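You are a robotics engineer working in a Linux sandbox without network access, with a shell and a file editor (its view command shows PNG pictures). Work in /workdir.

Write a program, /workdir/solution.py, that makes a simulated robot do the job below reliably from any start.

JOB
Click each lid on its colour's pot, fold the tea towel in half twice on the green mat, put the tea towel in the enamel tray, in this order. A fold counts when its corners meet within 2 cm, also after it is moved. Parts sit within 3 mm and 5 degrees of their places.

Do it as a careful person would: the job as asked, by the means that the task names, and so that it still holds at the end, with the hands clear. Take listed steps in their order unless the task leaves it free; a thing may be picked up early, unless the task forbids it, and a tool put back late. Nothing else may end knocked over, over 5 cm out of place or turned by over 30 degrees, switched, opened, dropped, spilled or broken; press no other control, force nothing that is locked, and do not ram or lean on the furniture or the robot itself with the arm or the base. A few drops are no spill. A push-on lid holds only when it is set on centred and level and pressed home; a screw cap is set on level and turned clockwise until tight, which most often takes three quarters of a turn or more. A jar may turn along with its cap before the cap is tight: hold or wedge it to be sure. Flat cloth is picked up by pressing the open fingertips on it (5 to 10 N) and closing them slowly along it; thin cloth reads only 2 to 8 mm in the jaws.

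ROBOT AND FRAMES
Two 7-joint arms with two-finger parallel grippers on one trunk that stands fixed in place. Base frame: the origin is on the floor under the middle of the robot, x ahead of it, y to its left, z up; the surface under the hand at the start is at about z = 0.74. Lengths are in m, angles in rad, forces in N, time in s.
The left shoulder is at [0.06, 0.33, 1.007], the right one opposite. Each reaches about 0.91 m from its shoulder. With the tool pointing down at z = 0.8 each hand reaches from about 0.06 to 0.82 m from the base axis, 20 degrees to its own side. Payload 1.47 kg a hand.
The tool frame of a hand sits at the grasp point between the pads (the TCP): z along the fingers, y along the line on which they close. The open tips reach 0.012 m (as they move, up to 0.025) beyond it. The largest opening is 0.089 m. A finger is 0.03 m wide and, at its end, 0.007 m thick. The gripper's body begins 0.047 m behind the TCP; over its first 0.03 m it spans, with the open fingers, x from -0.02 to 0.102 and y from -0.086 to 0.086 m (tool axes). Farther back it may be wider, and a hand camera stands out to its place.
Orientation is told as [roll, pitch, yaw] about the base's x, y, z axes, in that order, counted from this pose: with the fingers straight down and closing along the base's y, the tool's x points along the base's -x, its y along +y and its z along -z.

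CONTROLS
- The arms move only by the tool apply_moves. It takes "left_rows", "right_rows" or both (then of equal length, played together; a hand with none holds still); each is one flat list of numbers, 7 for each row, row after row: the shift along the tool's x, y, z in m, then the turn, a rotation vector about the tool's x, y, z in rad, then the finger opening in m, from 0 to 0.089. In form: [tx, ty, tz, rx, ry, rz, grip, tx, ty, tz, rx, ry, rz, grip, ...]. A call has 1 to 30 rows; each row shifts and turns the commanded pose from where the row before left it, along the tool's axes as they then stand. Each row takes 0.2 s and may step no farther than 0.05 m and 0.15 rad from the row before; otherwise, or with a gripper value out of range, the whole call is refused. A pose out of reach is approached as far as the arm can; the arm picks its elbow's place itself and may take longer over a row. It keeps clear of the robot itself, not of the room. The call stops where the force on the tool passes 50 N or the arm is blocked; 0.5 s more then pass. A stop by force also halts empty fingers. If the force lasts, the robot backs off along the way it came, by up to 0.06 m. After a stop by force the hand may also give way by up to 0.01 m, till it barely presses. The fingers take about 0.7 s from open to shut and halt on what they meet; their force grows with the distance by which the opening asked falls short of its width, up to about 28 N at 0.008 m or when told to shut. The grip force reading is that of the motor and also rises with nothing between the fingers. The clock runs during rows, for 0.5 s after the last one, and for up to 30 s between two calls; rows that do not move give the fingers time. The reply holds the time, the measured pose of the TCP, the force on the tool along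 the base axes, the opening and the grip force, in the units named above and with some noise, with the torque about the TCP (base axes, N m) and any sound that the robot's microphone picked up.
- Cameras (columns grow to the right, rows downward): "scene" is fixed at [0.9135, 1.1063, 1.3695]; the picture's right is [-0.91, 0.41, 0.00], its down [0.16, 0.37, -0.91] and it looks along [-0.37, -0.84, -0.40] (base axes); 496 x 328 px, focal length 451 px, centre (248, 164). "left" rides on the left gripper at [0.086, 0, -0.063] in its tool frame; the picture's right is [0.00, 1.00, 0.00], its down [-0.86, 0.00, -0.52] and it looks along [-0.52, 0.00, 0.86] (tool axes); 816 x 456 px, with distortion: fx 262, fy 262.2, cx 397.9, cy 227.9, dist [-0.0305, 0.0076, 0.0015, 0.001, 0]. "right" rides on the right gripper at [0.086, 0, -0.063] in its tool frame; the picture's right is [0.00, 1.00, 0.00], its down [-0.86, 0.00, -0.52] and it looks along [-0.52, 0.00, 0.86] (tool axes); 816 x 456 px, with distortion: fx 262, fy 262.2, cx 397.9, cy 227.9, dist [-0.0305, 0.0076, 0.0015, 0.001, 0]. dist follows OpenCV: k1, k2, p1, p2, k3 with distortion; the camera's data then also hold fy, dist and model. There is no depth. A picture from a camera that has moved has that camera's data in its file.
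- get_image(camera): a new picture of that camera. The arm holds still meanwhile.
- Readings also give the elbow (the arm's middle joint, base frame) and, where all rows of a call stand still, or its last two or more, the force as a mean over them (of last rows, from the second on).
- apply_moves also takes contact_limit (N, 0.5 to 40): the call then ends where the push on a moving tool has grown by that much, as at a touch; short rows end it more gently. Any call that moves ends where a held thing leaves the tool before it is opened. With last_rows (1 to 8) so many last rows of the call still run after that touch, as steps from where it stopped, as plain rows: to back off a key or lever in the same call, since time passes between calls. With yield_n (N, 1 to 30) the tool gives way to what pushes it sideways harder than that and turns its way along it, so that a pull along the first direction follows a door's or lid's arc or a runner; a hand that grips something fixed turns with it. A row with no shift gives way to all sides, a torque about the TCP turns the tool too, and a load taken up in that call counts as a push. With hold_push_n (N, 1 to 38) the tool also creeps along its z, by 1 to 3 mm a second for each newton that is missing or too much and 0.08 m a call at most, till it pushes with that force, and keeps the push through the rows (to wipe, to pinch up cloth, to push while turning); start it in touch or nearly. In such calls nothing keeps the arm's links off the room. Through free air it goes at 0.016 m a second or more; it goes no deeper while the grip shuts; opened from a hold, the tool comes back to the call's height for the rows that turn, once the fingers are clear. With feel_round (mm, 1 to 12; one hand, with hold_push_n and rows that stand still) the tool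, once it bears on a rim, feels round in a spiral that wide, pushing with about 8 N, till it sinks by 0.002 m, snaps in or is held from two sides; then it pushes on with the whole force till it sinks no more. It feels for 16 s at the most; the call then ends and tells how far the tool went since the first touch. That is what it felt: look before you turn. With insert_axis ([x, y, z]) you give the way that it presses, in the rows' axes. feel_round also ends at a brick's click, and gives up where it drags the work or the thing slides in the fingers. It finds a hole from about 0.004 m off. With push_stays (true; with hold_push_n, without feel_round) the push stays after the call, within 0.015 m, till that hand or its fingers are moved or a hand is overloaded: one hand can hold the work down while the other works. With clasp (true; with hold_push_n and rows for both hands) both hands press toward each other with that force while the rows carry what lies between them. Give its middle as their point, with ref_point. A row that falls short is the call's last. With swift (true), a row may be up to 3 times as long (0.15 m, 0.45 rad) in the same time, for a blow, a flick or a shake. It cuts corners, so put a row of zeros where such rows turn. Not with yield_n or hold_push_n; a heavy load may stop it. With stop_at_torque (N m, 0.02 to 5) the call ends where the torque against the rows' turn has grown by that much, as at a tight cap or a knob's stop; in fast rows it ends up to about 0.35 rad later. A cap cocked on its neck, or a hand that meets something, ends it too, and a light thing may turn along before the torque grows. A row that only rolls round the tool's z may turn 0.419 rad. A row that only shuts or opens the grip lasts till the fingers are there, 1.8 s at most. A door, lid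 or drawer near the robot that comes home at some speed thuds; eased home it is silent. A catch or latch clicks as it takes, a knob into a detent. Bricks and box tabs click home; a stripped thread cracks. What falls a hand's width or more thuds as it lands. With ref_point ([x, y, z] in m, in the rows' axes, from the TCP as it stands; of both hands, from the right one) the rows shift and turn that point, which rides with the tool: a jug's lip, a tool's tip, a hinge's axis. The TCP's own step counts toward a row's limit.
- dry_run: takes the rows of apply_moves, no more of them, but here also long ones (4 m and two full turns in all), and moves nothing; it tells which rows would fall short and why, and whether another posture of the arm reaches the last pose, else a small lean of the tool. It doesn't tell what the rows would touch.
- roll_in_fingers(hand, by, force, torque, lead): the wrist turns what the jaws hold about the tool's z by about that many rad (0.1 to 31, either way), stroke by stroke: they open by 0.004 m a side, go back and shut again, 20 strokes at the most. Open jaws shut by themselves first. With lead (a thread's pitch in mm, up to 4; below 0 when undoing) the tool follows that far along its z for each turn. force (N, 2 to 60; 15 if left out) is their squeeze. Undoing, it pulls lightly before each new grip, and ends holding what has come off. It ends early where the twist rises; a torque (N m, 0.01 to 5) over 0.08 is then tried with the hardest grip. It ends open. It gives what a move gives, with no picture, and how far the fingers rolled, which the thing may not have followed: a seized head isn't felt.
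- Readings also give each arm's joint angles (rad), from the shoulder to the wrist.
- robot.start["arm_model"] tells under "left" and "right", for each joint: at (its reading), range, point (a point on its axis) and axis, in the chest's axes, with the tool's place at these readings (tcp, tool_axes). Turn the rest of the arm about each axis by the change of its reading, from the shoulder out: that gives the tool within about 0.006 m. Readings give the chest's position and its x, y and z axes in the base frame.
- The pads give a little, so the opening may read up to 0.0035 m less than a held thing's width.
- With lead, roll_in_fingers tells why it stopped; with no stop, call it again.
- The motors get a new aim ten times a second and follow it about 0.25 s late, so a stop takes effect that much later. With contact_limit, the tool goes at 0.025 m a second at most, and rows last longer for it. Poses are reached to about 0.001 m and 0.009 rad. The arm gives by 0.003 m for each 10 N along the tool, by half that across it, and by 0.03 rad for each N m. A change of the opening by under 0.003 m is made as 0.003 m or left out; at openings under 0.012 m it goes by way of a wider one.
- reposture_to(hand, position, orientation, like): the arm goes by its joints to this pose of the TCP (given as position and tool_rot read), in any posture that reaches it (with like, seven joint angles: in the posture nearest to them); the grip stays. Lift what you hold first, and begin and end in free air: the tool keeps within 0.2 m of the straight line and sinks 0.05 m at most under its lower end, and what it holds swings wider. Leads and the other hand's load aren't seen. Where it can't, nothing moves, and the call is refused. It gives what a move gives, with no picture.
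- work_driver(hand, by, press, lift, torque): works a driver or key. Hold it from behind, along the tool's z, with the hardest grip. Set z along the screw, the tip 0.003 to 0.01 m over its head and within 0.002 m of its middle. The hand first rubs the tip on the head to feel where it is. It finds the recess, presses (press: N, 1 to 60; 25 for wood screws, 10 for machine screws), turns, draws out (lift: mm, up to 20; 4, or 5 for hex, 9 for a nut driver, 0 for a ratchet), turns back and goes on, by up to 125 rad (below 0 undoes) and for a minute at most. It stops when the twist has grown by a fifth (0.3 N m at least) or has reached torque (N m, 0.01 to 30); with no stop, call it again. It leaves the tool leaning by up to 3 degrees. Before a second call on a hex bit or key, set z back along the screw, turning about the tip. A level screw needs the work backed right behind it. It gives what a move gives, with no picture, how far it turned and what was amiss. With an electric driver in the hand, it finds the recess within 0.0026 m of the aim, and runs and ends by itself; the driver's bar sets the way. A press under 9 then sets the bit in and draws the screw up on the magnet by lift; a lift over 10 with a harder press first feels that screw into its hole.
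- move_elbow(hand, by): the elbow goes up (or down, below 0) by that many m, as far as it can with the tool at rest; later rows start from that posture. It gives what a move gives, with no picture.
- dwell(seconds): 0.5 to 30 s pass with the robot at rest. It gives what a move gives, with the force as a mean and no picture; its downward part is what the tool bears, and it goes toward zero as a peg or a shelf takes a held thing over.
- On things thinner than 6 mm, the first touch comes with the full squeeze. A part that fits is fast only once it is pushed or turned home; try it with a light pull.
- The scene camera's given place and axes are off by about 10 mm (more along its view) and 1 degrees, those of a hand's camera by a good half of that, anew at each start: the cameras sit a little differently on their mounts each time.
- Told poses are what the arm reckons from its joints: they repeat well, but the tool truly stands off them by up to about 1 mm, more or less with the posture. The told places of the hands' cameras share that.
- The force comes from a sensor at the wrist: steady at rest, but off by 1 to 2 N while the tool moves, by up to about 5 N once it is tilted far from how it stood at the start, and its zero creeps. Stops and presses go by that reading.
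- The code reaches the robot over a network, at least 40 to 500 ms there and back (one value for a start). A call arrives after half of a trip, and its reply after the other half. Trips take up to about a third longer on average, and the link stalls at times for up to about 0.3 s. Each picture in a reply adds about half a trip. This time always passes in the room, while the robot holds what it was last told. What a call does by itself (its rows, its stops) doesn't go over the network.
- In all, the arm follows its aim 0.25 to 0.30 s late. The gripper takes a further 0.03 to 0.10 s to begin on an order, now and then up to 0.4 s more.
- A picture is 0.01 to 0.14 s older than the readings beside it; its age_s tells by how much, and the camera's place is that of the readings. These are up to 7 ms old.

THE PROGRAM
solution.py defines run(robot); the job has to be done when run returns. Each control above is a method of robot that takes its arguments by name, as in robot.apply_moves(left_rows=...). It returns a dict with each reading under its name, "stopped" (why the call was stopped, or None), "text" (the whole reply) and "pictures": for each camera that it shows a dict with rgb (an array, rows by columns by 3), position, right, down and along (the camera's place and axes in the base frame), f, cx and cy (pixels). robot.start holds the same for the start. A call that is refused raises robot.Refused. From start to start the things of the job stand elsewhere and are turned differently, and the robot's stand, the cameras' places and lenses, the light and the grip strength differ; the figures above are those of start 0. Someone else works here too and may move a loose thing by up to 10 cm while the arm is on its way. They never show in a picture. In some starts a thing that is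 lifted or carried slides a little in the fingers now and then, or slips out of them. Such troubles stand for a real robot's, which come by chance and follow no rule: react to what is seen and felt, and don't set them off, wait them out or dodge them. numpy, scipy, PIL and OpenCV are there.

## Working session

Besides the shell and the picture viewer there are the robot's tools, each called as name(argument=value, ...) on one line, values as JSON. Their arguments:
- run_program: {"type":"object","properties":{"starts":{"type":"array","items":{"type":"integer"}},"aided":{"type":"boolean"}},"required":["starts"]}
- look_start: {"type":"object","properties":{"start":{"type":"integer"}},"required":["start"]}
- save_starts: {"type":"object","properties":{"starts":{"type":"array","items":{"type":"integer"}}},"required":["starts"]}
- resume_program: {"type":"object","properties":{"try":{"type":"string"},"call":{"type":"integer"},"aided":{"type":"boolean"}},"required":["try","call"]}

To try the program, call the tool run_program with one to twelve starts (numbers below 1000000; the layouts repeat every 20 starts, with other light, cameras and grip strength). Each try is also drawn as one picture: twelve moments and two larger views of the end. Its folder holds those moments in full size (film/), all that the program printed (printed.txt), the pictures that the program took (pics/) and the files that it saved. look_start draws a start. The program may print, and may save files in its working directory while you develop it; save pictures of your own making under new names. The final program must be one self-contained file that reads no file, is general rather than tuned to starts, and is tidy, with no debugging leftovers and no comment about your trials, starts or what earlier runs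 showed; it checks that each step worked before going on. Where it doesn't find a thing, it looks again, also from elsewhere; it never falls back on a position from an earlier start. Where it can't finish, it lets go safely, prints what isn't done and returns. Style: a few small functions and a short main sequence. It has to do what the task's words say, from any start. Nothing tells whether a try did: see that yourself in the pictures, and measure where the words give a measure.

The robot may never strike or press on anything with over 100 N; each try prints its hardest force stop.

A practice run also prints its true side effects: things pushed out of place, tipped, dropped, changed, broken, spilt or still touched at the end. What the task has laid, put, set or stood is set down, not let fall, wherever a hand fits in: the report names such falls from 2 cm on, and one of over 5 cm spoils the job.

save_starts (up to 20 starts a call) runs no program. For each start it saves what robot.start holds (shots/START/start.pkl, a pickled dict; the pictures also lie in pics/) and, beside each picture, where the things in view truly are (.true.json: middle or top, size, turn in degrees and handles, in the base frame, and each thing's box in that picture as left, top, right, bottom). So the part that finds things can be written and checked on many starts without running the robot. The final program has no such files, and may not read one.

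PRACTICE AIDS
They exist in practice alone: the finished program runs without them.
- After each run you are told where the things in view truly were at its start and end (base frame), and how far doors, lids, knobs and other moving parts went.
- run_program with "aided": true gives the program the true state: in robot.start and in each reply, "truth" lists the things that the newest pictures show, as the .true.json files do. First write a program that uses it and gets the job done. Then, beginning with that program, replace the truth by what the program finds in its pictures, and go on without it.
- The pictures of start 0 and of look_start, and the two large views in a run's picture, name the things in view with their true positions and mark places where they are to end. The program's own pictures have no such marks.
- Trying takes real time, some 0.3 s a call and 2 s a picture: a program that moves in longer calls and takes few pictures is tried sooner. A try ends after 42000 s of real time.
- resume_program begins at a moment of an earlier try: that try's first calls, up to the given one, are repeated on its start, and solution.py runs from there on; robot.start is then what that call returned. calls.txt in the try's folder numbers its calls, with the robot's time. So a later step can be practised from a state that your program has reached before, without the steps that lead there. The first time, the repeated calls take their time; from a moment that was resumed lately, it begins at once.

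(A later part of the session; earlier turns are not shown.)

```bash
cd /workdir; grep -v shot runs/058_start17/log.txt | cut -c1-170
```

```text
edge [ 0.53163985 -0.16609768]
L start along [0.0, 3.0, -4.0, -13.0] side [0.0, -1.0, -8.0, -7.0] z [1.0, 2.0, 4.0, 5.0] max 17 top 0.77 c0 [ 0.352 -0.181]
  #2 t=224.8 real 4 r [0.3501, -0.47, 1.0512] [-0.0, 0.01, 3.14] F[0.0, -0.2, -0.3] gap 0.0888 0.0   D[3, 9, 15, 9, 9, 17] Z[1, 5, 4, 2]
  #3 t=227.6 real 5 l [0.5065, -0.1526, 0.8326] [-0.0, -0.0, 1.17] F[-0.1, -0.3, 0.1] gap 0.0760 0.0   D[3, 9, 15, 9, 9, 17] Z[1, 5, 4, 2]
  #4 t=230.0 real 5 l [0.5027, -0.1556, 0.7698] [0.0, 0.0, 1.16] F[0.1, -0.2, 0.0] gap 0.0760 0.0   D[3, 9, 15, 9, 9, 17] Z[1, 5, 4, 2]
  #6 t=234.6 real 44 l [0.4776, -0.1458, 0.7679] [-0.0, 0.0, 1.16] F[0.8, -0.5, 5.8] gap 0.0161 0.2 {'hold_push_n': 7}  D[3, 10, 15, 10, 10, 17] Z[1, 5, 4, 2]
L swept along [0.0, 3.0, -3.0, -13.0] side [0.0, -1.0, -10.0, -7.0] z [1.0, 2.0, 4.0, 5.0] max 17 top 0.77 c0 [ 0.355 -0.184]
  #8 t=236.6 real 13 l [0.477, -0.1452, 0.7685] [0.0, 0.0, 1.16] F[0.7, -1.0, 2.9] gap 0.0156 0.1   D[3, 10, 15, 10, 10, 17] Z[1, 5, 4, 2]
  #9 t=238.0 real 12 l [0.4767, -0.1452, 0.7683] [0.0, 0.0, 1.16] F[0.4, -0.9, 2.9] gap 0.0076 5.3   D[3, 10, 15, 9, 9, 17] Z[1, 5, 4, 2]
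L shut along [0.0, 3.0, -3.0, -13.0] side [0.0, -1.0, -9.0, -7.0] z [1.0, 2.0, 4.0, 5.0] max 17 top 0.77 c0 [ 0.354 -0.184]
  #11 t=242.9 real 35 l [0.5806, -0.0753, 0.7979] [-0.0, -0.0, -3.14] F[-0.2, -0.5, -0.1] gap 0.0067 3.5   D[3, 10, 247, 257, 257, 247] Z[1, 2, 1, 2]
L turned along [0.0, 0.0, 257.0, 247.0] side [0.0, 3.0, -6.0, -9.0] z [1.0, 2.0, 1.0, 2.0] max 257 top 0.794 c0 [ 0.354 -0.184]
  #13 t=246.0 real 21 l [0.5183, 0.07, 0.8251] [0.0, 0.0, 3.14] F[0.1, -0.4, 0.0] gap 0.0067 3.3   D[3, 10, 272, 282, 282, 272] Z[1, 2, 1, 2]
L way0 along [0.0, 2.0, 201.0, 191.0] side [0.0, 2.0, -198.0, -194.0] z [1.0, 2.0, 1.0, 2.0] max 282 top 0.82 c0 [ 0.392 -0.192]
  #14 t=247.9 real 16 l [0.5172, 0.1702, 0.824] [0.0, 0.0, 3.14] F[0.1, -0.1, 0.1] gap 0.0067 3.4   D[3, 9, 274, 279, 279, 274] Z[1, 4, 1, 2]
L way1 along [0.0, 2.0, 178.0, 169.0] side [0.0, 2.0, -215.0, -216.0] z [1.0, 2.0, 1.0, 4.0] max 279 top 0.819 c0 [ 0.413 -0.124]
  #15 t=250.0 real 19 l [0.5174, 0.2703, 0.8106] [0.0, 0.0, 3.14] F[-0.1, -0.5, 0.0] gap 0.0067 3.5   D[2, 9, 272, 275, 276, 272] Z[1, 16, 14, 2]
L way2 along [0.0, 2.0, 172.0, 163.0] side [0.0, 1.0, -216.0, -218.0] z [1.0, 2.0, 14.0, 16.0] max 276 top 0.806 c0 [ 0.432 -0.021]
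  #16 t=251.5 real 17 l [0.5171, 0.3147, 0.7878] [0.0, -0.0, -3.14] F[-0.1, -0.3, 0.5] gap 0.0067 3.0   D[2, 8, 266, 269, 270, 266] Z[1, 16, 14, 2]
L way3 along [0.0, 2.0, 172.0, 164.0] side [0.0, 1.0, -208.0, -210.0] z [1.0, 2.0, 14.0, 16.0] max 270 top 0.784 c0 [0.43  0.017]
  #18 t=253.4 real 13 l [0.518, 0.3151, 0.7858] [0.0, -0.0, -3.14] F[-0.1, -0.5, 0.6] gap 0.0067 3.2   D[1, 8, 263, 267, 267, 263] Z[1, 16, 14, 2]
  #19 t=257.0 real 31 l [0.5175, 0.347, 0.7735] [0.01, 0.0, -3.14] F[0.0, -1.0, 3.6] gap 0.0703 1.2 {'hold_push_n': 4}  D[2, 8, 263, 266, 266, 262] Z[1, 16, 14, 2]
L stroked along [0.0, 2.0, 174.0, 166.0] side [0.0, 1.0, -202.0, -204.0] z [1.0, 2.0, 14.0, 16.0] max 266 top 0.784 c0 [0.429 0.023]
  #20 t=258.2 real 8 l [0.5179, 0.3466, 0.8123] [-0.0, 0.0, -3.14] F[0.1, -0.1, 0.4] gap 0.0696 0.0   D[2, 8, 264, 267, 267, 264] Z[1, 16, 14, 2]
L off along [0.0, 2.0, 174.0, 166.0] side [0.0, 1.0, -203.0, -206.0] z [1.0, 2.0, 14.0, 16.0] max 267 top 0.783 c0 [0.429 0.023]
  #21 t=259.8 real 3 l [0.4099, 0.2715, 0.9202] [-0.0, 0.35, 3.14] F[0.1, -0.1, 0.0] gap 0.0888 0.0   D[2, 8, 264, 267, 267, 264] Z[1, 16, 14, 2]
```

```bash
cd /workdir; wc -l src/*; cat src/0_head.py src/1_arms.py src/2_sight.py
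```

```text
   42 src/0_head.py
  117 src/1_arms.py
  137 src/2_sight.py
  139 src/4_towel_sight.py
  259 src/6_towel.py
  694 total
"""Clicks the lids on their pots, folds the tea towel twice on the mat and lays it in the tray."""
from collections import namedtuple

import cv2
import numpy as np
from numpy.linalg import norm
from scipy.optimize import least_squares
from scipy.spatial.transform import Rotation as Rot

PI = np.pi
TABLE = 0.74
MAT_HALF = np.array([0.25, 0.32])
SIDE = {'left': 1, 'right': -1}
HANDS = tuple(SIDE)
OPEN = 0.089


class Unfinished(Exception):
    """A step that could not be done."""


def unit(v):
    v = np.asarray(v, float)
    return v / np.maximum(norm(v, axis=-1, keepdims=True), 1e-9)


def heading(v):
    return np.arctan2(v[1], v[0])


def towards(angle):
    return np.array([np.cos(angle), np.sin(angle)])


def across(v):
    return np.array([-v[1], v[0]])


def bell(error, width):
    return np.exp(-(error / width) ** 2)


# ---------------------------------------------------------------- arms
# A pose is [x, y, z, yaw, lean x, lean y]; the lean swings the fingertips out from straight down.

def tool_axes(yaw, lean):
    turn = Rot.from_rotvec([lean[1], -lean[0], 0]) * Rot.from_rotvec([0, 0, yaw])
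    return turn.as_matrix() @ np.diag([-1.0, 1.0, -1.0])


def from_shoulder(hand, xy):
    return np.asarray(xy[:2]) - [0.06, 0.33 * SIDE[hand]]


def needed_lean(hand, xy, z, way=None):
    """The least lean, outward or else along the line 'way', with which the hand reaches this point."""
    out = from_shoulder(hand, xy)
    way = unit(out) if way is None or abs(way @ unit(out)) < 0.4 else way * np.sign(way @ out)
    for lean in np.arange(0, 1.5, 0.02):
        axis = np.r_[way * np.sin(lean), -np.cos(lean)]
        wrist = np.r_[out, z - 1.007] - 0.247 * axis
        if np.hypot(norm(np.cross(wrist, axis)) - 0.076, wrist @ axis) < 0.635:
            break
    return way * lean


def at(hand, xy, z, yaw, lean=None):
    """The pose whose fingertips stand where those of an upright tool at (xy, z) would."""
    lean = needed_lean(hand, xy, z) if lean is None else lean
    return np.r_[np.r_[xy[:2], z] - 0.024 * (tool_axes(yaw, lean)[:, 2] + [0, 0, 1]), yaw, lean]


def touching(hand, xy, z, yaw, onward=(0, 0)):
    """Like 'at', but with both fingertips level and their lowest edges on the spot, even farther onward."""
    lean = needed_lean(hand, xy + onward, z, towards(yaw))
    edge = 0.015 * lean / max(norm(lean), 0.1)
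    return at(hand, xy + edge, z + 0.015 * np.sin(norm(lean)), yaw, lean)


def camera_over(xy, height, yaw, tip=0.35):
    """The pose that puts the hand's camera that high above a point of the table."""
    lean = -towards(yaw) * tip
    return np.r_[np.r_[xy, TABLE + height] - tool_axes(yaw, lean) @ [0.086, 0, -0.063], yaw, lean]


def yaw_closing_along(hand, angle, xy, later_turn=0.0):
    """The yaw that closes the jaws along this angle and leaves the wrist most room."""
    easiest = heading(from_shoulder(hand, xy)) / 2 + SIDE[hand] * PI - later_turn / 2
    return easiest + (angle - easiest) % PI - PI / 2


def row(a, b, grip):
    first, second = tool_axes(a[3], a[4:]), tool_axes(b[3], b[4:])
    return [*(first.T @ (b[:3] - a[:3])), *Rot.from_matrix(first.T @ second).as_rotvec(), grip]


class Rig:
    """The robot, its latest readings and what is known of the cameras and the mat."""

    def __init__(self, robot):
        self.robot, self.last = robot, robot.start
        self.grip = {hand: OPEN for hand in HANDS}
        self.mount = {hand: np.zeros(6) for hand in HANDS}
        self.mat = None
        self.free_edge = -1     # the towel's edge that was laid down first: -1 near, 1 far

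    def pose(self, hand):
        turn = Rot.from_euler('xyz', self.last[hand + '_tool_rot'])
        place, along = self.last[hand + '_position'], turn.apply([0, 0, -1])
        lean = unit(along[:2]) * np.arctan2(norm(along[:2]), -along[2])
        yaw = heading((Rot.from_rotvec([-lean[1], lean[0], 0]) * turn).apply([1, 0, 0]))
        wrist = heading(from_shoulder(hand, place)) + SIDE[hand] * (PI + self.last[hand + '_joint angles'][6])
        return np.r_[place, yaw + 2 * PI * np.round((wrist - yaw) / (2 * PI)), lean]

    def nudged(self, hand, x=0.0, y=0.0, z=0.0):
        """The pose that has the fingertips so far from where they are."""
        pose = self.pose(hand)
        place = pose[:3] + 0.024 * (tool_axes(pose[3], pose[4:])[:, 2] + [0, 0, 1]) + [x, y, z]
        return at(hand, place, place[2], pose[3])

    def gap(self, hand):
        return self.last[hand + '_finger_gap']

    def holds(self, *hands):
        return all(self.grip[hand] == 0 and 0.001 < self.gap(hand) < 0.018 for hand in hands)

    def play(self, rows, **options):
        """Plays rows for one or both hands; tells whether all of them ran."""
        for k in range(0, max(map(len, rows.values())), 30):
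            flat = {hand + '_rows': np.ravel(rows[hand][k:k + 30]).tolist() for hand in rows}
            self.last = self.robot.apply_moves(**flat, **options)
            if self.last['stopped']:
                return False
        return True

    def go(self, ways, grip=None, step=0.048, swift=False, **options):
        """Moves hands through poses ({hand: [pose, ...]}), in step with each other."""
        turn = 0.138
        if swift:
            step, turn, options = 0.12, 0.38, dict(options, swift=True)
        if grip is not None:
            self.grip.update(dict.fromkeys(ways, grip))
        paths = {hand: [self.pose(hand)] for hand in ways}
        for aims in zip(*ways.values()):
            legs = [aim - paths[hand][-1] for hand, aim in zip(ways, aims)]
            count = int(max(max(norm(leg[:3]) / step, norm(leg[3:]) / turn) for leg in legs)) + 1
            for hand, aim in zip(ways, aims):
                paths[hand] += list(np.linspace(paths[hand][-1], aim, count + 1)[1:])
        rows = {hand: [row(a, b, self.grip[hand]) for a, b in zip(path, path[1:])] for hand, path in paths.items()}
        return self.play(rows, **options)

    def fingers(self, hands, gaps):
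        self.grip.update(dict.fromkeys(hands, gaps[-1]))
        return self.play({hand: [[0] * 6 + [gap] for gap in gaps] for hand in hands})

    def view(self, hand):
        return View(self.robot.get_image(camera=hand)['pictures'][hand], self.mount[hand])


# ---------------------------------------------------------------- cameras

MAT_TINT = np.array([-0.44, -0.17])     # log(red / green), log(blue / green) under white light


class View:
    """A hand camera's picture with its geometry; mount is the camera's error (shift, turn)."""

    def __init__(self, picture, mount):
        self.rgb = picture['rgb']
        self.lens = np.array([[picture['f'], 0, picture['cx']], [0, picture['fy'], picture['cy']], [0, 0, 1.0]])
        self.dist = np.array(picture['dist'], float)
        self.told_axes = Rot.from_matrix(np.array([picture[k] for k in ('right', 'down', 'along')]).T).as_matrix()
        self.told_place = np.array(picture['position'], float)
        self.correct(mount)
        smooth = cv2.GaussianBlur(self.rgb.astype(np.float32), (0, 0), 0.8)
        self.light = smooth[..., 1]
        self.tint = np.log((smooth[..., ::2] + 4) / (smooth[..., 1:2] + 4))
        red, blue = self.tint[..., 0], self.tint[..., 1]
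        self.mat = biggest(closed((red < -0.2) & (blue < 0.15) & (blue - red > 0.12) & (self.light > 25), 1))
        if self.mat.sum() > 2000:
            self.tint -= np.median(self.tint[self.mat], 0) - MAT_TINT

    def correct(self, mount):
        self.place = self.told_place + self.told_axes @ mount[:3]
        self.axes = self.told_axes @ Rot.from_rotvec(mount[3:]).as_matrix()

    def pixel(self, points):
        local = (np.asarray(points, float) - self.place) @ self.axes
        x, y = np.moveaxis(np.clip(local[..., :2] / np.maximum(local[..., 2:], 1e-6), -2.2, 2.2), -1, 0)
        k1, k2, p1, p2, k3 = self.dist
        r2 = x * x + y * y
        radial = 1 + r2 * (k1 + r2 * (k2 + r2 * k3))
        u = x * radial + 2 * p1 * x * y + p2 * (r2 + 2 * x * x)
        v = y * radial + p1 * (r2 + 2 * y * y) + 2 * p2 * x * y
        return np.stack([u, v], -1) * np.diag(self.lens)[:2] + self.lens[:2, 2]

    def rays(self, pixels):
        flat = cv2.undistortPoints(np.asarray(pixels, float).reshape(-1, 1, 2), self.lens, self.dist)[:, 0]
        return np.c_[flat, np.ones(len(flat))]

    def ground(self, rays, z):
        way = rays @ self.axes.T
        return self.place[:2] + way[:, :2] * (z - self.place[2]) / np.minimum(way[:, 2:], -1e-3)

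    def read(self, image, xy, z):
        """The values of an image (of this picture's shape) at points of a level plane."""
        pixels = self.pixel(np.concatenate([xy, np.full_like(xy[..., :1], z)], -1))
        return sample(image, pixels)


def sample(image, pixels):
    spots = np.asarray(pixels, np.float32).reshape(len(pixels), -1, 2)
    values = cv2.remap(image.astype(np.float32), spots, None, cv2.INTER_LINEAR)
    return values.reshape(pixels.shape[:-1] + image.shape[2:])


def grid(low, high, cell):
    return np.stack(np.meshgrid(*[np.arange(a, b, cell) for a, b in zip(low, high)], indexing='ij'), -1)


def morphed(mask, how, radius):
    ball = cv2.getStructuringElement(cv2.MORPH_ELLIPSE, (2 * radius + 1,) * 2)
    return cv2.morphologyEx(mask.astype(np.uint8), how, ball) > 0


def closed(mask, radius):
    return morphed(mask, cv2.MORPH_CLOSE, radius)


def opened(mask, radius):
    return morphed(mask, cv2.MORPH_OPEN, radius)


def biggest(mask):
    count, labels, stats, _ = cv2.connectedComponentsWithStats(mask.astype(np.uint8), connectivity=4)
    return labels == 1 + np.argmax(stats[1:, 4]) if count > 1 else mask


def border(mask):
    """The (column, row) points round a mask's one patch."""
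    found = cv2.findContours(mask.astype(np.uint8), cv2.RETR_EXTERNAL, cv2.CHAIN_APPROX_NONE)[0]
    return max(found, key=len)[:, 0].astype(float) if found else np.zeros((0, 2))


def softened(misfit):
    """Residuals for a least-squares fit that outliers hardly pull."""
    return np.sign(misfit) * np.sqrt(np.log1p(misfit ** 2))


def mat_edge(view):
    """Rays to the points where the mat meets wood."""
    points = border(view.mat)
    if len(points) < 50:
        return np.zeros((0, 3))
    normal = unit(np.roll(points, -4, 0) - np.roll(points, 4, 0))[:, ::-1] * [-1, 1]
    steps = np.arange(-4, 5.01, 0.5)
    colours = sample(view.rgb, points[:, None] + steps[:, None] * normal[:, None])
    redness = colours[..., 0] - colours[..., 1]
    inner, outer = redness[:, :3].mean(1), redness[:, -3:].mean(1)
    share = np.clip((redness - inner[:, None]) / np.maximum(outer - inner, 1)[:, None], 0, 1)
    edge = points + (steps[-1] + 0.25 - 0.5 * share.sum(1))[:, None] * normal
    red, green, blue = (colours[:, -3:].mean(1) + 4).T
    half = np.array(view.mat.shape[::-1]) / 2
    good = (red > 1.12 * green) & (green > 1.15 * blue) & (outer - inner > 25) & (abs(points - half) < half - 7).all(1)
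    return view.rays(edge[good][::2]) if good.any() else np.zeros((0, 3))


def calibrate(rig, views):
    """Fits the mat's place and the cameras' mounts to the mat's edges in [(hand, view), ...]."""
    edges = [mat_edge(view) for _, view in views]
    cells = grid((0, -1), (1.3, 0.7), 0.004)
    green = biggest(opened(np.max([view.read(view.mat, cells, TABLE) > 0.5 for _, view in views], 0), 3))
    if green.sum() < 5000:
        raise Unfinished('the green mat is not in sight')
    middle, _, turn = cv2.minAreaRect(cells[green].astype(np.float32))
    x = np.r_[np.zeros(12), middle, (np.radians(turn) + PI / 4) % (PI / 2) - PI / 4, 0, 0]
    spread = np.tile([0.005] * 3 + [0.01] * 3, 2)

    def cost(x, scale):
        misfit = []
        for (hand, view), rays in zip(views, edges):
            k = HANDS.index(hand)
            view.correct(x[6 * k:6 * k + 6])
            points = view.ground(rays, TABLE)
            off = (abs((points - x[12:14]) @ np.c_[towards(x[14]), across(towards(x[14]))]) - MAT_HALF).max(1)
            distance = np.hypot(norm(points - view.place[:2], axis=1), view.place[2] - TABLE)
            misfit.append(off * 0.4 / distance - x[15 + k])
        return np.r_[0.5 * softened(np.concatenate(misfit) / scale), x[:12] / spread, x[15:] / 0.0003]

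    for scale in (0.01, 0.003, 0.001, 0.0005):
        x = least_squares(cost, x, x_scale=0.003, max_nfev=15, args=(scale,)).x
    rig.mount, rig.mat = {'left': x[:6], 'right': x[6:12]}, x[12:14]
    for hand, view in views:
        view.correct(rig.mount[hand])
```

```bash
cd /workdir; cat src/4_towel_sight.py src/6_towel.py
```

```text
# ---------------------------------------------------------------- seeing the towel

LONG, SHORT = 0.433, 0.313      # the towel's edges
STRIPES = 0.038                 # how far its pairs of stripes run from the short edges
CELL = 0.002
Tip = namedtuple('Tip', 'index place inward sharp clean long_edge')


def towel_outline(view, middle, half, z, mat):
    """The towel's outline within a box, anticlockwise and evenly spaced; empty if it isn't there."""
    cells = grid(middle - half, middle + half, CELL)
    red, blue = view.tint[..., 0], view.tint[..., 1]
    yellow = opened((blue < -0.22) & (red > -0.12) & (red < -0.41 * blue) & (view.light > 20), 1)
    yellow = view.read(yellow, cells, z) > 0.5
    not_mat = view.read((red > -0.15) & (view.light > 12), cells, z) > 0.5
    on_mat = (abs(cells - mat) < MAT_HALF - 0.008).all(-1) & (cells[..., 1] < mat[1] + 0.28)
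    body = biggest(closed(yellow, 6))
    nearby = morphed(body, cv2.MORPH_DILATE, 20)
    mask = biggest(opened(closed(not_mat & np.where(on_mat, nearby, body) | body & yellow, 1), 1))
    if mask.sum() * CELL ** 2 < 0.005:
        return np.zeros((0, 2))
    points = cells[0, 0] + border(mask)[:, ::-1] * CELL
    points = (points + np.roll(points, 1, 0) + np.roll(points, -1, 0)) / 3
    run = np.cumsum(norm(points - np.roll(points, 1, 0), axis=1))
    points = np.stack([np.interp(np.arange(0, run[-1], CELL), run, p, period=run[-1]) for p in points.T], 1)
    return points if cv2.contourArea(points.astype(np.float32), True) > 0 else points[::-1]


def area(outline):
    return cv2.contourArea(outline.astype(np.float32))


def fit_line(points):
    """Middle, direction (first to last) and scatter of points along a line."""
    middle = points.mean(0)
    _, sizes, axes = np.linalg.svd(points - middle, full_matrices=False)
    return middle, axes[0] * np.sign(axes[0] @ (points[-1] - points[0])), sizes[1] / np.sqrt(len(points))


def striped(view, corner, short_edge, long_edge):
    """0 to 1: how clearly the stripes run beside this edge of a corner."""
    spots = grid((0.006, -0.03), (0.04, 0.031), CELL) + [0, STRIPES]
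    redness = np.median(view.read(view.tint[..., 0], corner + spots @ [short_edge, long_edge], TABLE + 0.004), 0)
    return np.clip((redness[10:21].mean() - max(redness[:7].mean(), redness[-6:].mean())) / 0.08, 0, 1)


def tips(outline, view):
    """The points that jut out; 'clean' rates each as a true corner that lies flat."""
    def opening(span):
        ahead, behind = unit(np.roll(outline, -span, 0) - outline), unit(np.roll(outline, span, 0) - outline)
        return (heading(behind.T) - heading(ahead.T)) % (2 * PI), unit(ahead + behind)

    jut, inward = 0.7 * opening(10)[0] + 0.3 * opening(25)[0], opening(15)[1]
    found = []
    for i in np.flatnonzero((jut < 2.55) & (jut == np.min([np.roll(jut, k) for k in range(-14, 15)], 0))):
        (p, a, scatter_a), (q, b, scatter_b) = [
            fit_line(np.take(outline, i + way * np.arange(4, 22), 0, mode='wrap')) for way in (1, -1)]
        square, long_edge, corner = bell(a @ b, 0.35), a, outline[i]
        if square > 0.1:
            corner = p + a * np.linalg.solve(np.c_[a, -b], q - p)[0]
            square *= bell(max(scatter_a, scatter_b), 0.0025) * bell(norm(corner - outline[i]), 0.015)
            marks = striped(view, corner, a, b), striped(view, corner, b, a)
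            square, long_edge = square * abs(marks[0] - marks[1]), b if marks[0] > marks[1] else a
        found.append(Tip(i, outline[i], inward[i], np.clip(2.55 - jut[i], 0, 1), square, long_edge))
    return found


def lies_beyond(outline, pair):
    """Whether the towel lies on the far side of the line between two tips."""
    return (outline.mean(0) - pair['left'].place) @ across(pair['right'].place - pair['left'].place) > 0


def best_pair(outline, found):
    """The tips for the two hands: the ends of a long edge if possible, else far-flung ones."""
    def rating(pair):
        left, right = pair['left'], pair['right']
        span, way = norm(right.place - left.place), unit(right.place - left.place)
        overreach = sum(max(norm(from_shoulder(hand, pinch_point(pair[hand]))) - 0.71, 0) for hand in HANDS)
        if span < 0.33 or overreach > 0.04 or way[1] > -0.3:
            return 0
        between = np.roll(outline, -left.index, 0)[:(right.index - left.index) % len(outline)]
        straight = bell(np.percentile(abs((between - left.place) @ across(way)), 80), 0.02)
        pointing = left.clean * bell(norm(left.long_edge - way), 0.3) + right.clean * bell(norm(right.long_edge + way), 0.3)
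        edge = (3 if lies_beyond(outline, pair) else 1.5) * pointing + 2 * straight
        return edge * bell(span - 0.42, 0.09) + 0.2 * (left.sharp + right.sharp) + 8 * (min(span, 0.5) - 0.38) - 20 * overreach

    pair = max(({'left': left, 'right': right} for left in found for right in found), key=rating, default=None)
    return pair if pair and rating(pair) > 0.3 else None


def pinch_point(tip, inset=0.024):
    return tip.place + inset * tip.inward


Sheet = namedtuple('Sheet', 'middle along length widths near far')


def as_sheet(outline):
    """The outline taken as a rectangle: 'along' is its long axis (leftward), and 'widths' and 'near'
    give its width and its near edge's points at even steps from the right end to the left."""
    _, (a, b), turn = cv2.minAreaRect(outline.astype(np.float32))
    along = towards(np.radians(turn) + (PI / 2 if b > a else 0))
    along *= np.sign(along[1] or 1)
    away = -across(along)
    s, t = outline @ along, outline @ away
    ends = np.percentile(s, [4, 96])
    stations = np.linspace(ends[0] + 0.025, ends[1] - 0.025, 21)
    near, far = np.array([[f(t[abs(s - k) < 0.003]) for k in stations] for f in (np.min, np.max)])
    middle = ends.mean() * along + np.median(near + far) / 2 * away
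    edges = [np.outer(stations, along) + np.outer(edge, away) for edge in (near, far)]
    return Sheet(middle, along, ends[1] - ends[0], far - near, *edges)


def exit_point(outline, start, way):
    """Where the line from start along way leaves the outline."""
    close = abs((outline - start) @ across(way)) < 0.012
    reach = (outline[close] - start) @ way
    return start + way * np.median(reach[reach > reach.max() - 0.01])


def sheet_corners(outline):
    """The corners of a spread towel as {(hand, edge): (tip, inward, shortfall)}; edge is -1 near, 1 far.
    The shortfall is how far the tip stays inside the rectangle that the towel's edges mark."""
    def misfit(x):
        local = (outline - x[:2]) @ np.c_[across(towards(x[2])), towards(x[2])]
        return softened((abs(local) - [SHORT / 2, LONG / 2]).max(1) / 0.002)

    sheet = as_sheet(outline)
    x = least_squares(misfit, np.r_[sheet.middle, heading(sheet.along)], x_scale=0.003).x
    found = {}
    for hand in HANDS:
        for edge in (-1, 1):
            sideways, forward = SIDE[hand] * towards(x[2]), -edge * across(towards(x[2]))
            outward = unit(sideways + forward)
            beyond = (outline - x[:2] - sideways * LONG / 2 - forward * SHORT / 2) @ outward
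            found[hand, edge] = outline[beyond > beyond.max() - 0.002].mean(0), -outward, -beyond.max()
    return found


# ---------------------------------------------------------------- handling the towel

def near_line(rig):
    """The x on which the towel's near edge is laid."""
    return max(rig.mat[0] - MAT_HALF[0] + 0.02, 0.37)


def look_at_mat(rig):
    """Lifts both hands clear; gives the towel's outline and the view."""
    aims = {'left': at('left', rig.mat + [-0.1, 0.5], 1.02, PI),
            'right': camera_over([max(rig.mat[0] - 0.05, 0.46), rig.mat[1]], 0.5, -PI)}
    rig.go({hand: [rig.nudged(hand, z=max(0, 0.9 - rig.pose(hand)[2])), aims[hand]] for hand in HANDS},
           grip=OPEN, swift=True)
    view = rig.view('right')
    return towel_outline(view, rig.mat, MAT_HALF + 0.1, TABLE + 0.003, rig.mat), view


def squeeze(rig, hands, opening, force):
    """Presses the open fingertips on the cloth and closes them slowly."""
    gaps = [opening, *np.arange(opening, 0.0135, -0.005), 0, 0, 0, 0]
    rig.grip.update(dict.fromkeys(hands, 0))
    rows = [[0.0002 * (-1) ** k, 0, 0, 0, 0, 0, gap] for k, gap in enumerate(gaps)]
    rig.play(dict.fromkeys(hands, rows), hold_push_n=force)


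def widen(rig, outward, opening, force=6):
    """Presses the fingertips on the cloth and parts them: one stays, one strokes it {hand: outward}."""
    rows = {}
    for hand, way in outward.items():
        pose = rig.pose(hand)
        gaps = np.r_[[rig.grip[hand]] * 3, np.linspace(max(rig.grip[hand] + 0.005, 0.014), opening, 10), opening]
        path = np.c_[np.outer(gaps / 2, way), -0.0115 * (gaps / 0.085) ** 3] @ tool_axes(pose[3], pose[4:])
        path[1::2, 0] += 0.0002
        rows[hand] = np.c_[np.diff(path, axis=0), np.zeros((len(gaps) - 1, 3)), gaps[1:]]
    rig.grip.update(dict.fromkeys(outward, opening))
    rig.play(rows, hold_push_n=force)
    rig.go({hand: [rig.pose(hand) + [0, 0, 0.04, 0, 0, 0]] for hand in outward})


def come_down(rig, poses, opening):
    rig.go({hand: [at(hand, pose, pose[2] + 0.06, pose[3])] for hand, pose in poses.items()}, grip=opening, swift=True)
    rig.go({hand: [pose] for hand, pose in poses.items()}, step=0.03)


def pinch(rig, spots, opening=0.045, force=7):
    """Pinches up the cloth at {hand: (xy, yaw)}; tells whether every hand got some."""
    come_down(rig, {hand: touching(hand, xy, TABLE + 0.03, yaw) for hand, (xy, yaw) in spots.items()}, opening)
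    squeeze(rig, spots, opening, force)
    return rig.holds(*spots)


def smooth(rig, corners):
    """Pulls the creases out of corners {hand: (tip, inward, _)}, then strokes their tips flat."""
    outward = {hand: -inward for hand, (_, inward, _) in corners.items()}
    for inset, opening, tilt in ((0.028, 0.045, 0), (0.04, 0.014, 0.035)):
        poses = {}
        for hand, (tip, inward, _) in corners.items():
            yaw = yaw_closing_along(hand, heading(inward), tip)
            poses[hand] = touching(hand, tip + inset * inward, TABLE + 0.029, yaw, -0.035 * inward)
            poses[hand][4:] -= tilt * inward
        come_down(rig, poses, opening)
        widen(rig, outward, 0.085)


def pinch_tips(rig, found, turn):
    """Pinches {hand: tip}, a little deeper after a miss; the wrists keep room for a later turn."""
    for inset in (0.024, 0.033):
        pinch(rig, {hand: (pinch_point(tip, inset), yaw_closing_along(hand, heading(tip.inward), tip.place, turn))
                    for hand, tip in found.items() if not rig.holds(hand)})
        if rig.holds(*found):
            return True
    return False


def pinch_middle(rig, xy, yaw):
    """Pinches up both layers of the doubled towel; any other hold is spread out again."""
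    pinch(rig, {'right': (xy, yaw)}, 0.082, 10)
    rig.go({'right': [at('right', xy, TABLE + 0.07, yaw)]})
    if 0.0027 < rig.gap('right') < 0.0095:
        return True
    rig.go({'right': [touching('right', xy, TABLE + 0.031, yaw)]})
    widen(rig, {'right': np.zeros(2)}, 0.085)
    return False


def let_go(rig, hands, onward=(0, 0)):
    rig.fingers(hands, [0.015, 0.028])
    rig.go({hand: [rig.nudged(hand, *onward, 0.03)] for hand in hands}, step=0.015)


def put_down(rig):
    """Lowers whatever cloth is still held on to the mat and opens the hands."""
    for hand in HANDS:
        pose = rig.pose(hand)
        if rig.holds(hand) and pose[2] > TABLE + 0.06:
            spot = [near_line(rig) + 0.1, rig.mat[1] + 0.12 * SIDE[hand]]
            rig.go({hand: [at(hand, spot, pose[2], pose[3]), at(hand, spot, TABLE + 0.045, pose[3])]})
    shut = [hand for hand in HANDS if rig.grip[hand] == 0]
    if shut:
        let_go(rig, shut)


def drag_out(rig, tip):
    """Lifts the towel by one tip, so that it falls open, and trails it along the mat."""
    turn = (PI / 2 - heading(tip.inward) + PI / 2) % PI - PI / 2
    if pinch_tips(rig, {'right': tip}, turn):
        x, y, yaw = near_line(rig) + 0.1, rig.mat[1], rig.pose('right')[3]
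        lift = [rig.nudged('right', z=0.02), at('right', (tip.place + rig.mat) / 2, 1.05, yaw),
                at('right', (x + 0.04, y + 0.23), 1.31, yaw + turn)]
        path = ((x + 0.04, y + 0.23), 1.27), ((x, y - 0.24), 0.8), ((x, y - 0.27), 0.775)
        if rig.go({'right': lift}):
            rig.go({'right': [at('right', spot, z, yaw + turn) for spot, z in path]})
    put_down(rig)


def lay_out(rig, depth, slack, way):
    """Lifts what both hands hold, draws it taut and lays it on the mat, moving along x that way (1 or -1)."""
    left, right = rig.pose('left'), rig.pose('right')
    span, turn = norm(left[:2] - right[:2]) - 0.012, PI / 2 - heading(left - right)
    yaw = {'left': left[3] + turn, 'right': right[3] + turn}

    def poses(*path):
        return {hand: [at(hand, (x, rig.mat[1] + 0.02 + SIDE[hand] * span / 2), z, yaw[hand]) for x, z in path]
                for hand in HANDS}

    near, closer = near_line(rig), 0.006 * unit(left - right)[:2]
    ways = poses((near + 0.05, TABLE + depth + 0.09))
    for hand in HANDS:
        ways[hand][:0] = [rig.nudged(hand, *(-SIDE[hand] * closer), height) for height in (0.015, 0.08)]
    if not rig.go(ways) or not rig.holds(*HANDS):
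        return False
    rig.go({'right': [rig.nudged('right', y=-0.09)]}, step=0.005, contact_limit=2)
    span = rig.pose('left')[1] - rig.pose('right')[1] - slack
    if span > 0.43 and depth > SHORT / 2:
        depth -= 0.04
    farthest = 0.06 + np.sqrt(0.85 ** 2 - (rig.mat[1] - 0.11) ** 2)
    start, end = (near - 0.11, near + depth) if way > 0 else (min(near + depth + 0.135, farthest), near + 0.025)
    top = TABLE + depth + 0.035
    path = (start, top + 0.04), (start + 0.01 * way, top), (end - 0.04 * way, TABLE + 0.055), (end, TABLE + 0.034)
    if not rig.holds(*HANDS) or not rig.go(poses(*path)) or not rig.holds(*HANDS):
        return False
    if way > 0:
        let_go(rig, HANDS, (0.025, 0))
    else:
        widen(rig, {hand: across(towards(yaw[hand])) * np.sign(np.sin(yaw[hand])) for hand in HANDS}, 0.055)
    rig.free_edge = -way
    return True


def trail(rig, hand, path):
    """Moves what the hand holds through [(xy, height, yaw), ...]; tells whether it is still held."""
    return rig.go({hand: [at(hand, xy, TABLE + height, yaw) for xy, height, yaw in path]}) and rig.holds(hand)


def free_edge(rig, sheet):
    return sheet.near if rig.free_edge < 0 else sheet.far


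def lies_flat(rig, outline):
    sheet = as_sheet(outline)
    return (abs(sheet.length - LONG) < 0.015 and sheet.along[1] > 0.9 and sheet.widths.min() > SHORT - 0.035
            and fit_line(free_edge(rig, sheet))[2] < 0.005)


def smoothed(rig, outline):
    """Smooths the corners of the spread towel; gives its outline once they all lie square, else None."""
    due = sheet_corners(outline)
    for _ in range(3):
        for edge in (-1, 1):
            corners = {hand: due[hand, edge] for hand in HANDS if (hand, edge) in due}
            if corners:
                smooth(rig, corners)
        outline, _ = look_at_mat(rig)
        if not len(outline) or not lies_flat(rig, outline):
            return None
        due = {key: corner for key, corner in sheet_corners(outline).items() if corner[2] > 0.009}
        if not due:
            return outline
    return None


def spread(rig, tangled):
    """Spreads the towel on the mat and gives its outline; a tangled one is first shaken out."""
    pair, turn_over = None, False
    for _ in range(12):
        outline, view = look_at_mat(rig)
        if not len(outline):
            continue
        if lies_flat(rig, outline) and not turn_over:
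            outline, turn_over = smoothed(rig, outline), True
            if outline is not None:
                return outline
            continue
        found = tips(outline, view)
        pair = None if tangled or pair and area(outline) < 0.05 else best_pair(outline, found)
        if pair:
            neat = area(outline) > 0.095 and lies_beyond(outline, pair) and not turn_over
            if pinch_tips(rig, pair, PI / 2 - heading(pair['left'].place - pair['right'].place)):
                lay_out(rig, SHORT - 0.03, 0.01, -1 if neat else 1)
            put_down(rig)
        else:
            drag_out(rig, max(found, key=lambda tip: tip.clean + 2 * norm(tip.place - outline.mean(0))
                              - 20 * max(norm(from_shoulder('right', pinch_point(tip))) - 0.71, 0)))
        tangled = turn_over = False
    raise Unfinished('the towel could not be spread out')


def fold_first(rig, outline):
    """Lifts the towel by the ends of its long middle line and lays it down doubled."""
    sheet = as_sheet(outline)
    middle = free_edge(rig, sheet) + rig.free_edge * across(sheet.along) * SHORT / 2
    turn = PI / 2 - heading(sheet.along)
    spots = {}
    for hand, end in zip(HANDS, (middle[-3:], middle[:3])):
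        outward = SIDE[hand] * sheet.along
        xy = exit_point(outline, end.mean(0), outward) - 0.022 * outward
        spots[hand] = xy, yaw_closing_along(hand, heading(across(outward)), xy, turn)
    done = pinch(rig, spots) and lay_out(rig, SHORT / 2 - 0.01, 0.005, 1)
    put_down(rig)
    return done


def middle_line(outline):
    """Both ends (right, left) of the line that runs along the middle of a folded towel."""
    sheet = as_sheet(outline)
    middle, along, _ = fit_line((sheet.near + sheet.far) / 2)
    return exit_point(outline, middle, -along), exit_point(outline, middle, along)


def fold_second(rig, outline, tray):
    """Lifts the doubled towel by its middle and lays it down doubled again, heading for the tray."""
    right, left = middle_line(outline)
    middle, turn = (right + left) / 2, PI / 2 - heading(left - right)
    yaw = yaw_closing_along('right', heading(left - right), middle, turn)
    if not pinch_middle(rig, middle, yaw):
        return None
    end = np.array([min(tray[0] - 0.01, 0.72), np.clip(0.04, rig.mat[1] + 0.2, rig.mat[1] + 0.28)])
    landing = (0.39, 0.25), (0.37, 0.232), (0.24, 0.185), (0.03, 0.055), (0, 0.034)
    path = [(middle, 0.1, yaw), (middle, 0.26, yaw)] + [(end - [0, back], height, yaw + turn) for back, height in landing]
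    if not trail(rig, 'right', path):
        put_down(rig)
        return None
    let_go(rig, ['right'])
    return end


def carry(rig, fold, tray):
    """Takes the folded towel by its fold and draws it into the tray."""
    come_down(rig, {'left': touching('left', fold, TABLE + 0.033, PI)}, 0.05)
    rig.fingers(['left'], [0.04, 0.03, 0.02, 0.013, 0, 0])
    if not rig.holds('left') and not pinch(rig, {'left': (fold - [0, 0.003], PI)}, 0.055, 10):
        return False
    steps = (-0.16, 0.1), (0.04, 0.1), (0.085, 0.065), (0.11, 0.047)
    if not trail(rig, 'left', [(fold + [0, 0.01], 0.06, PI)] + [(tray + [0, y], height, PI) for y, height in steps]):
        return False
    let_go(rig, ['left'])
    return True
```

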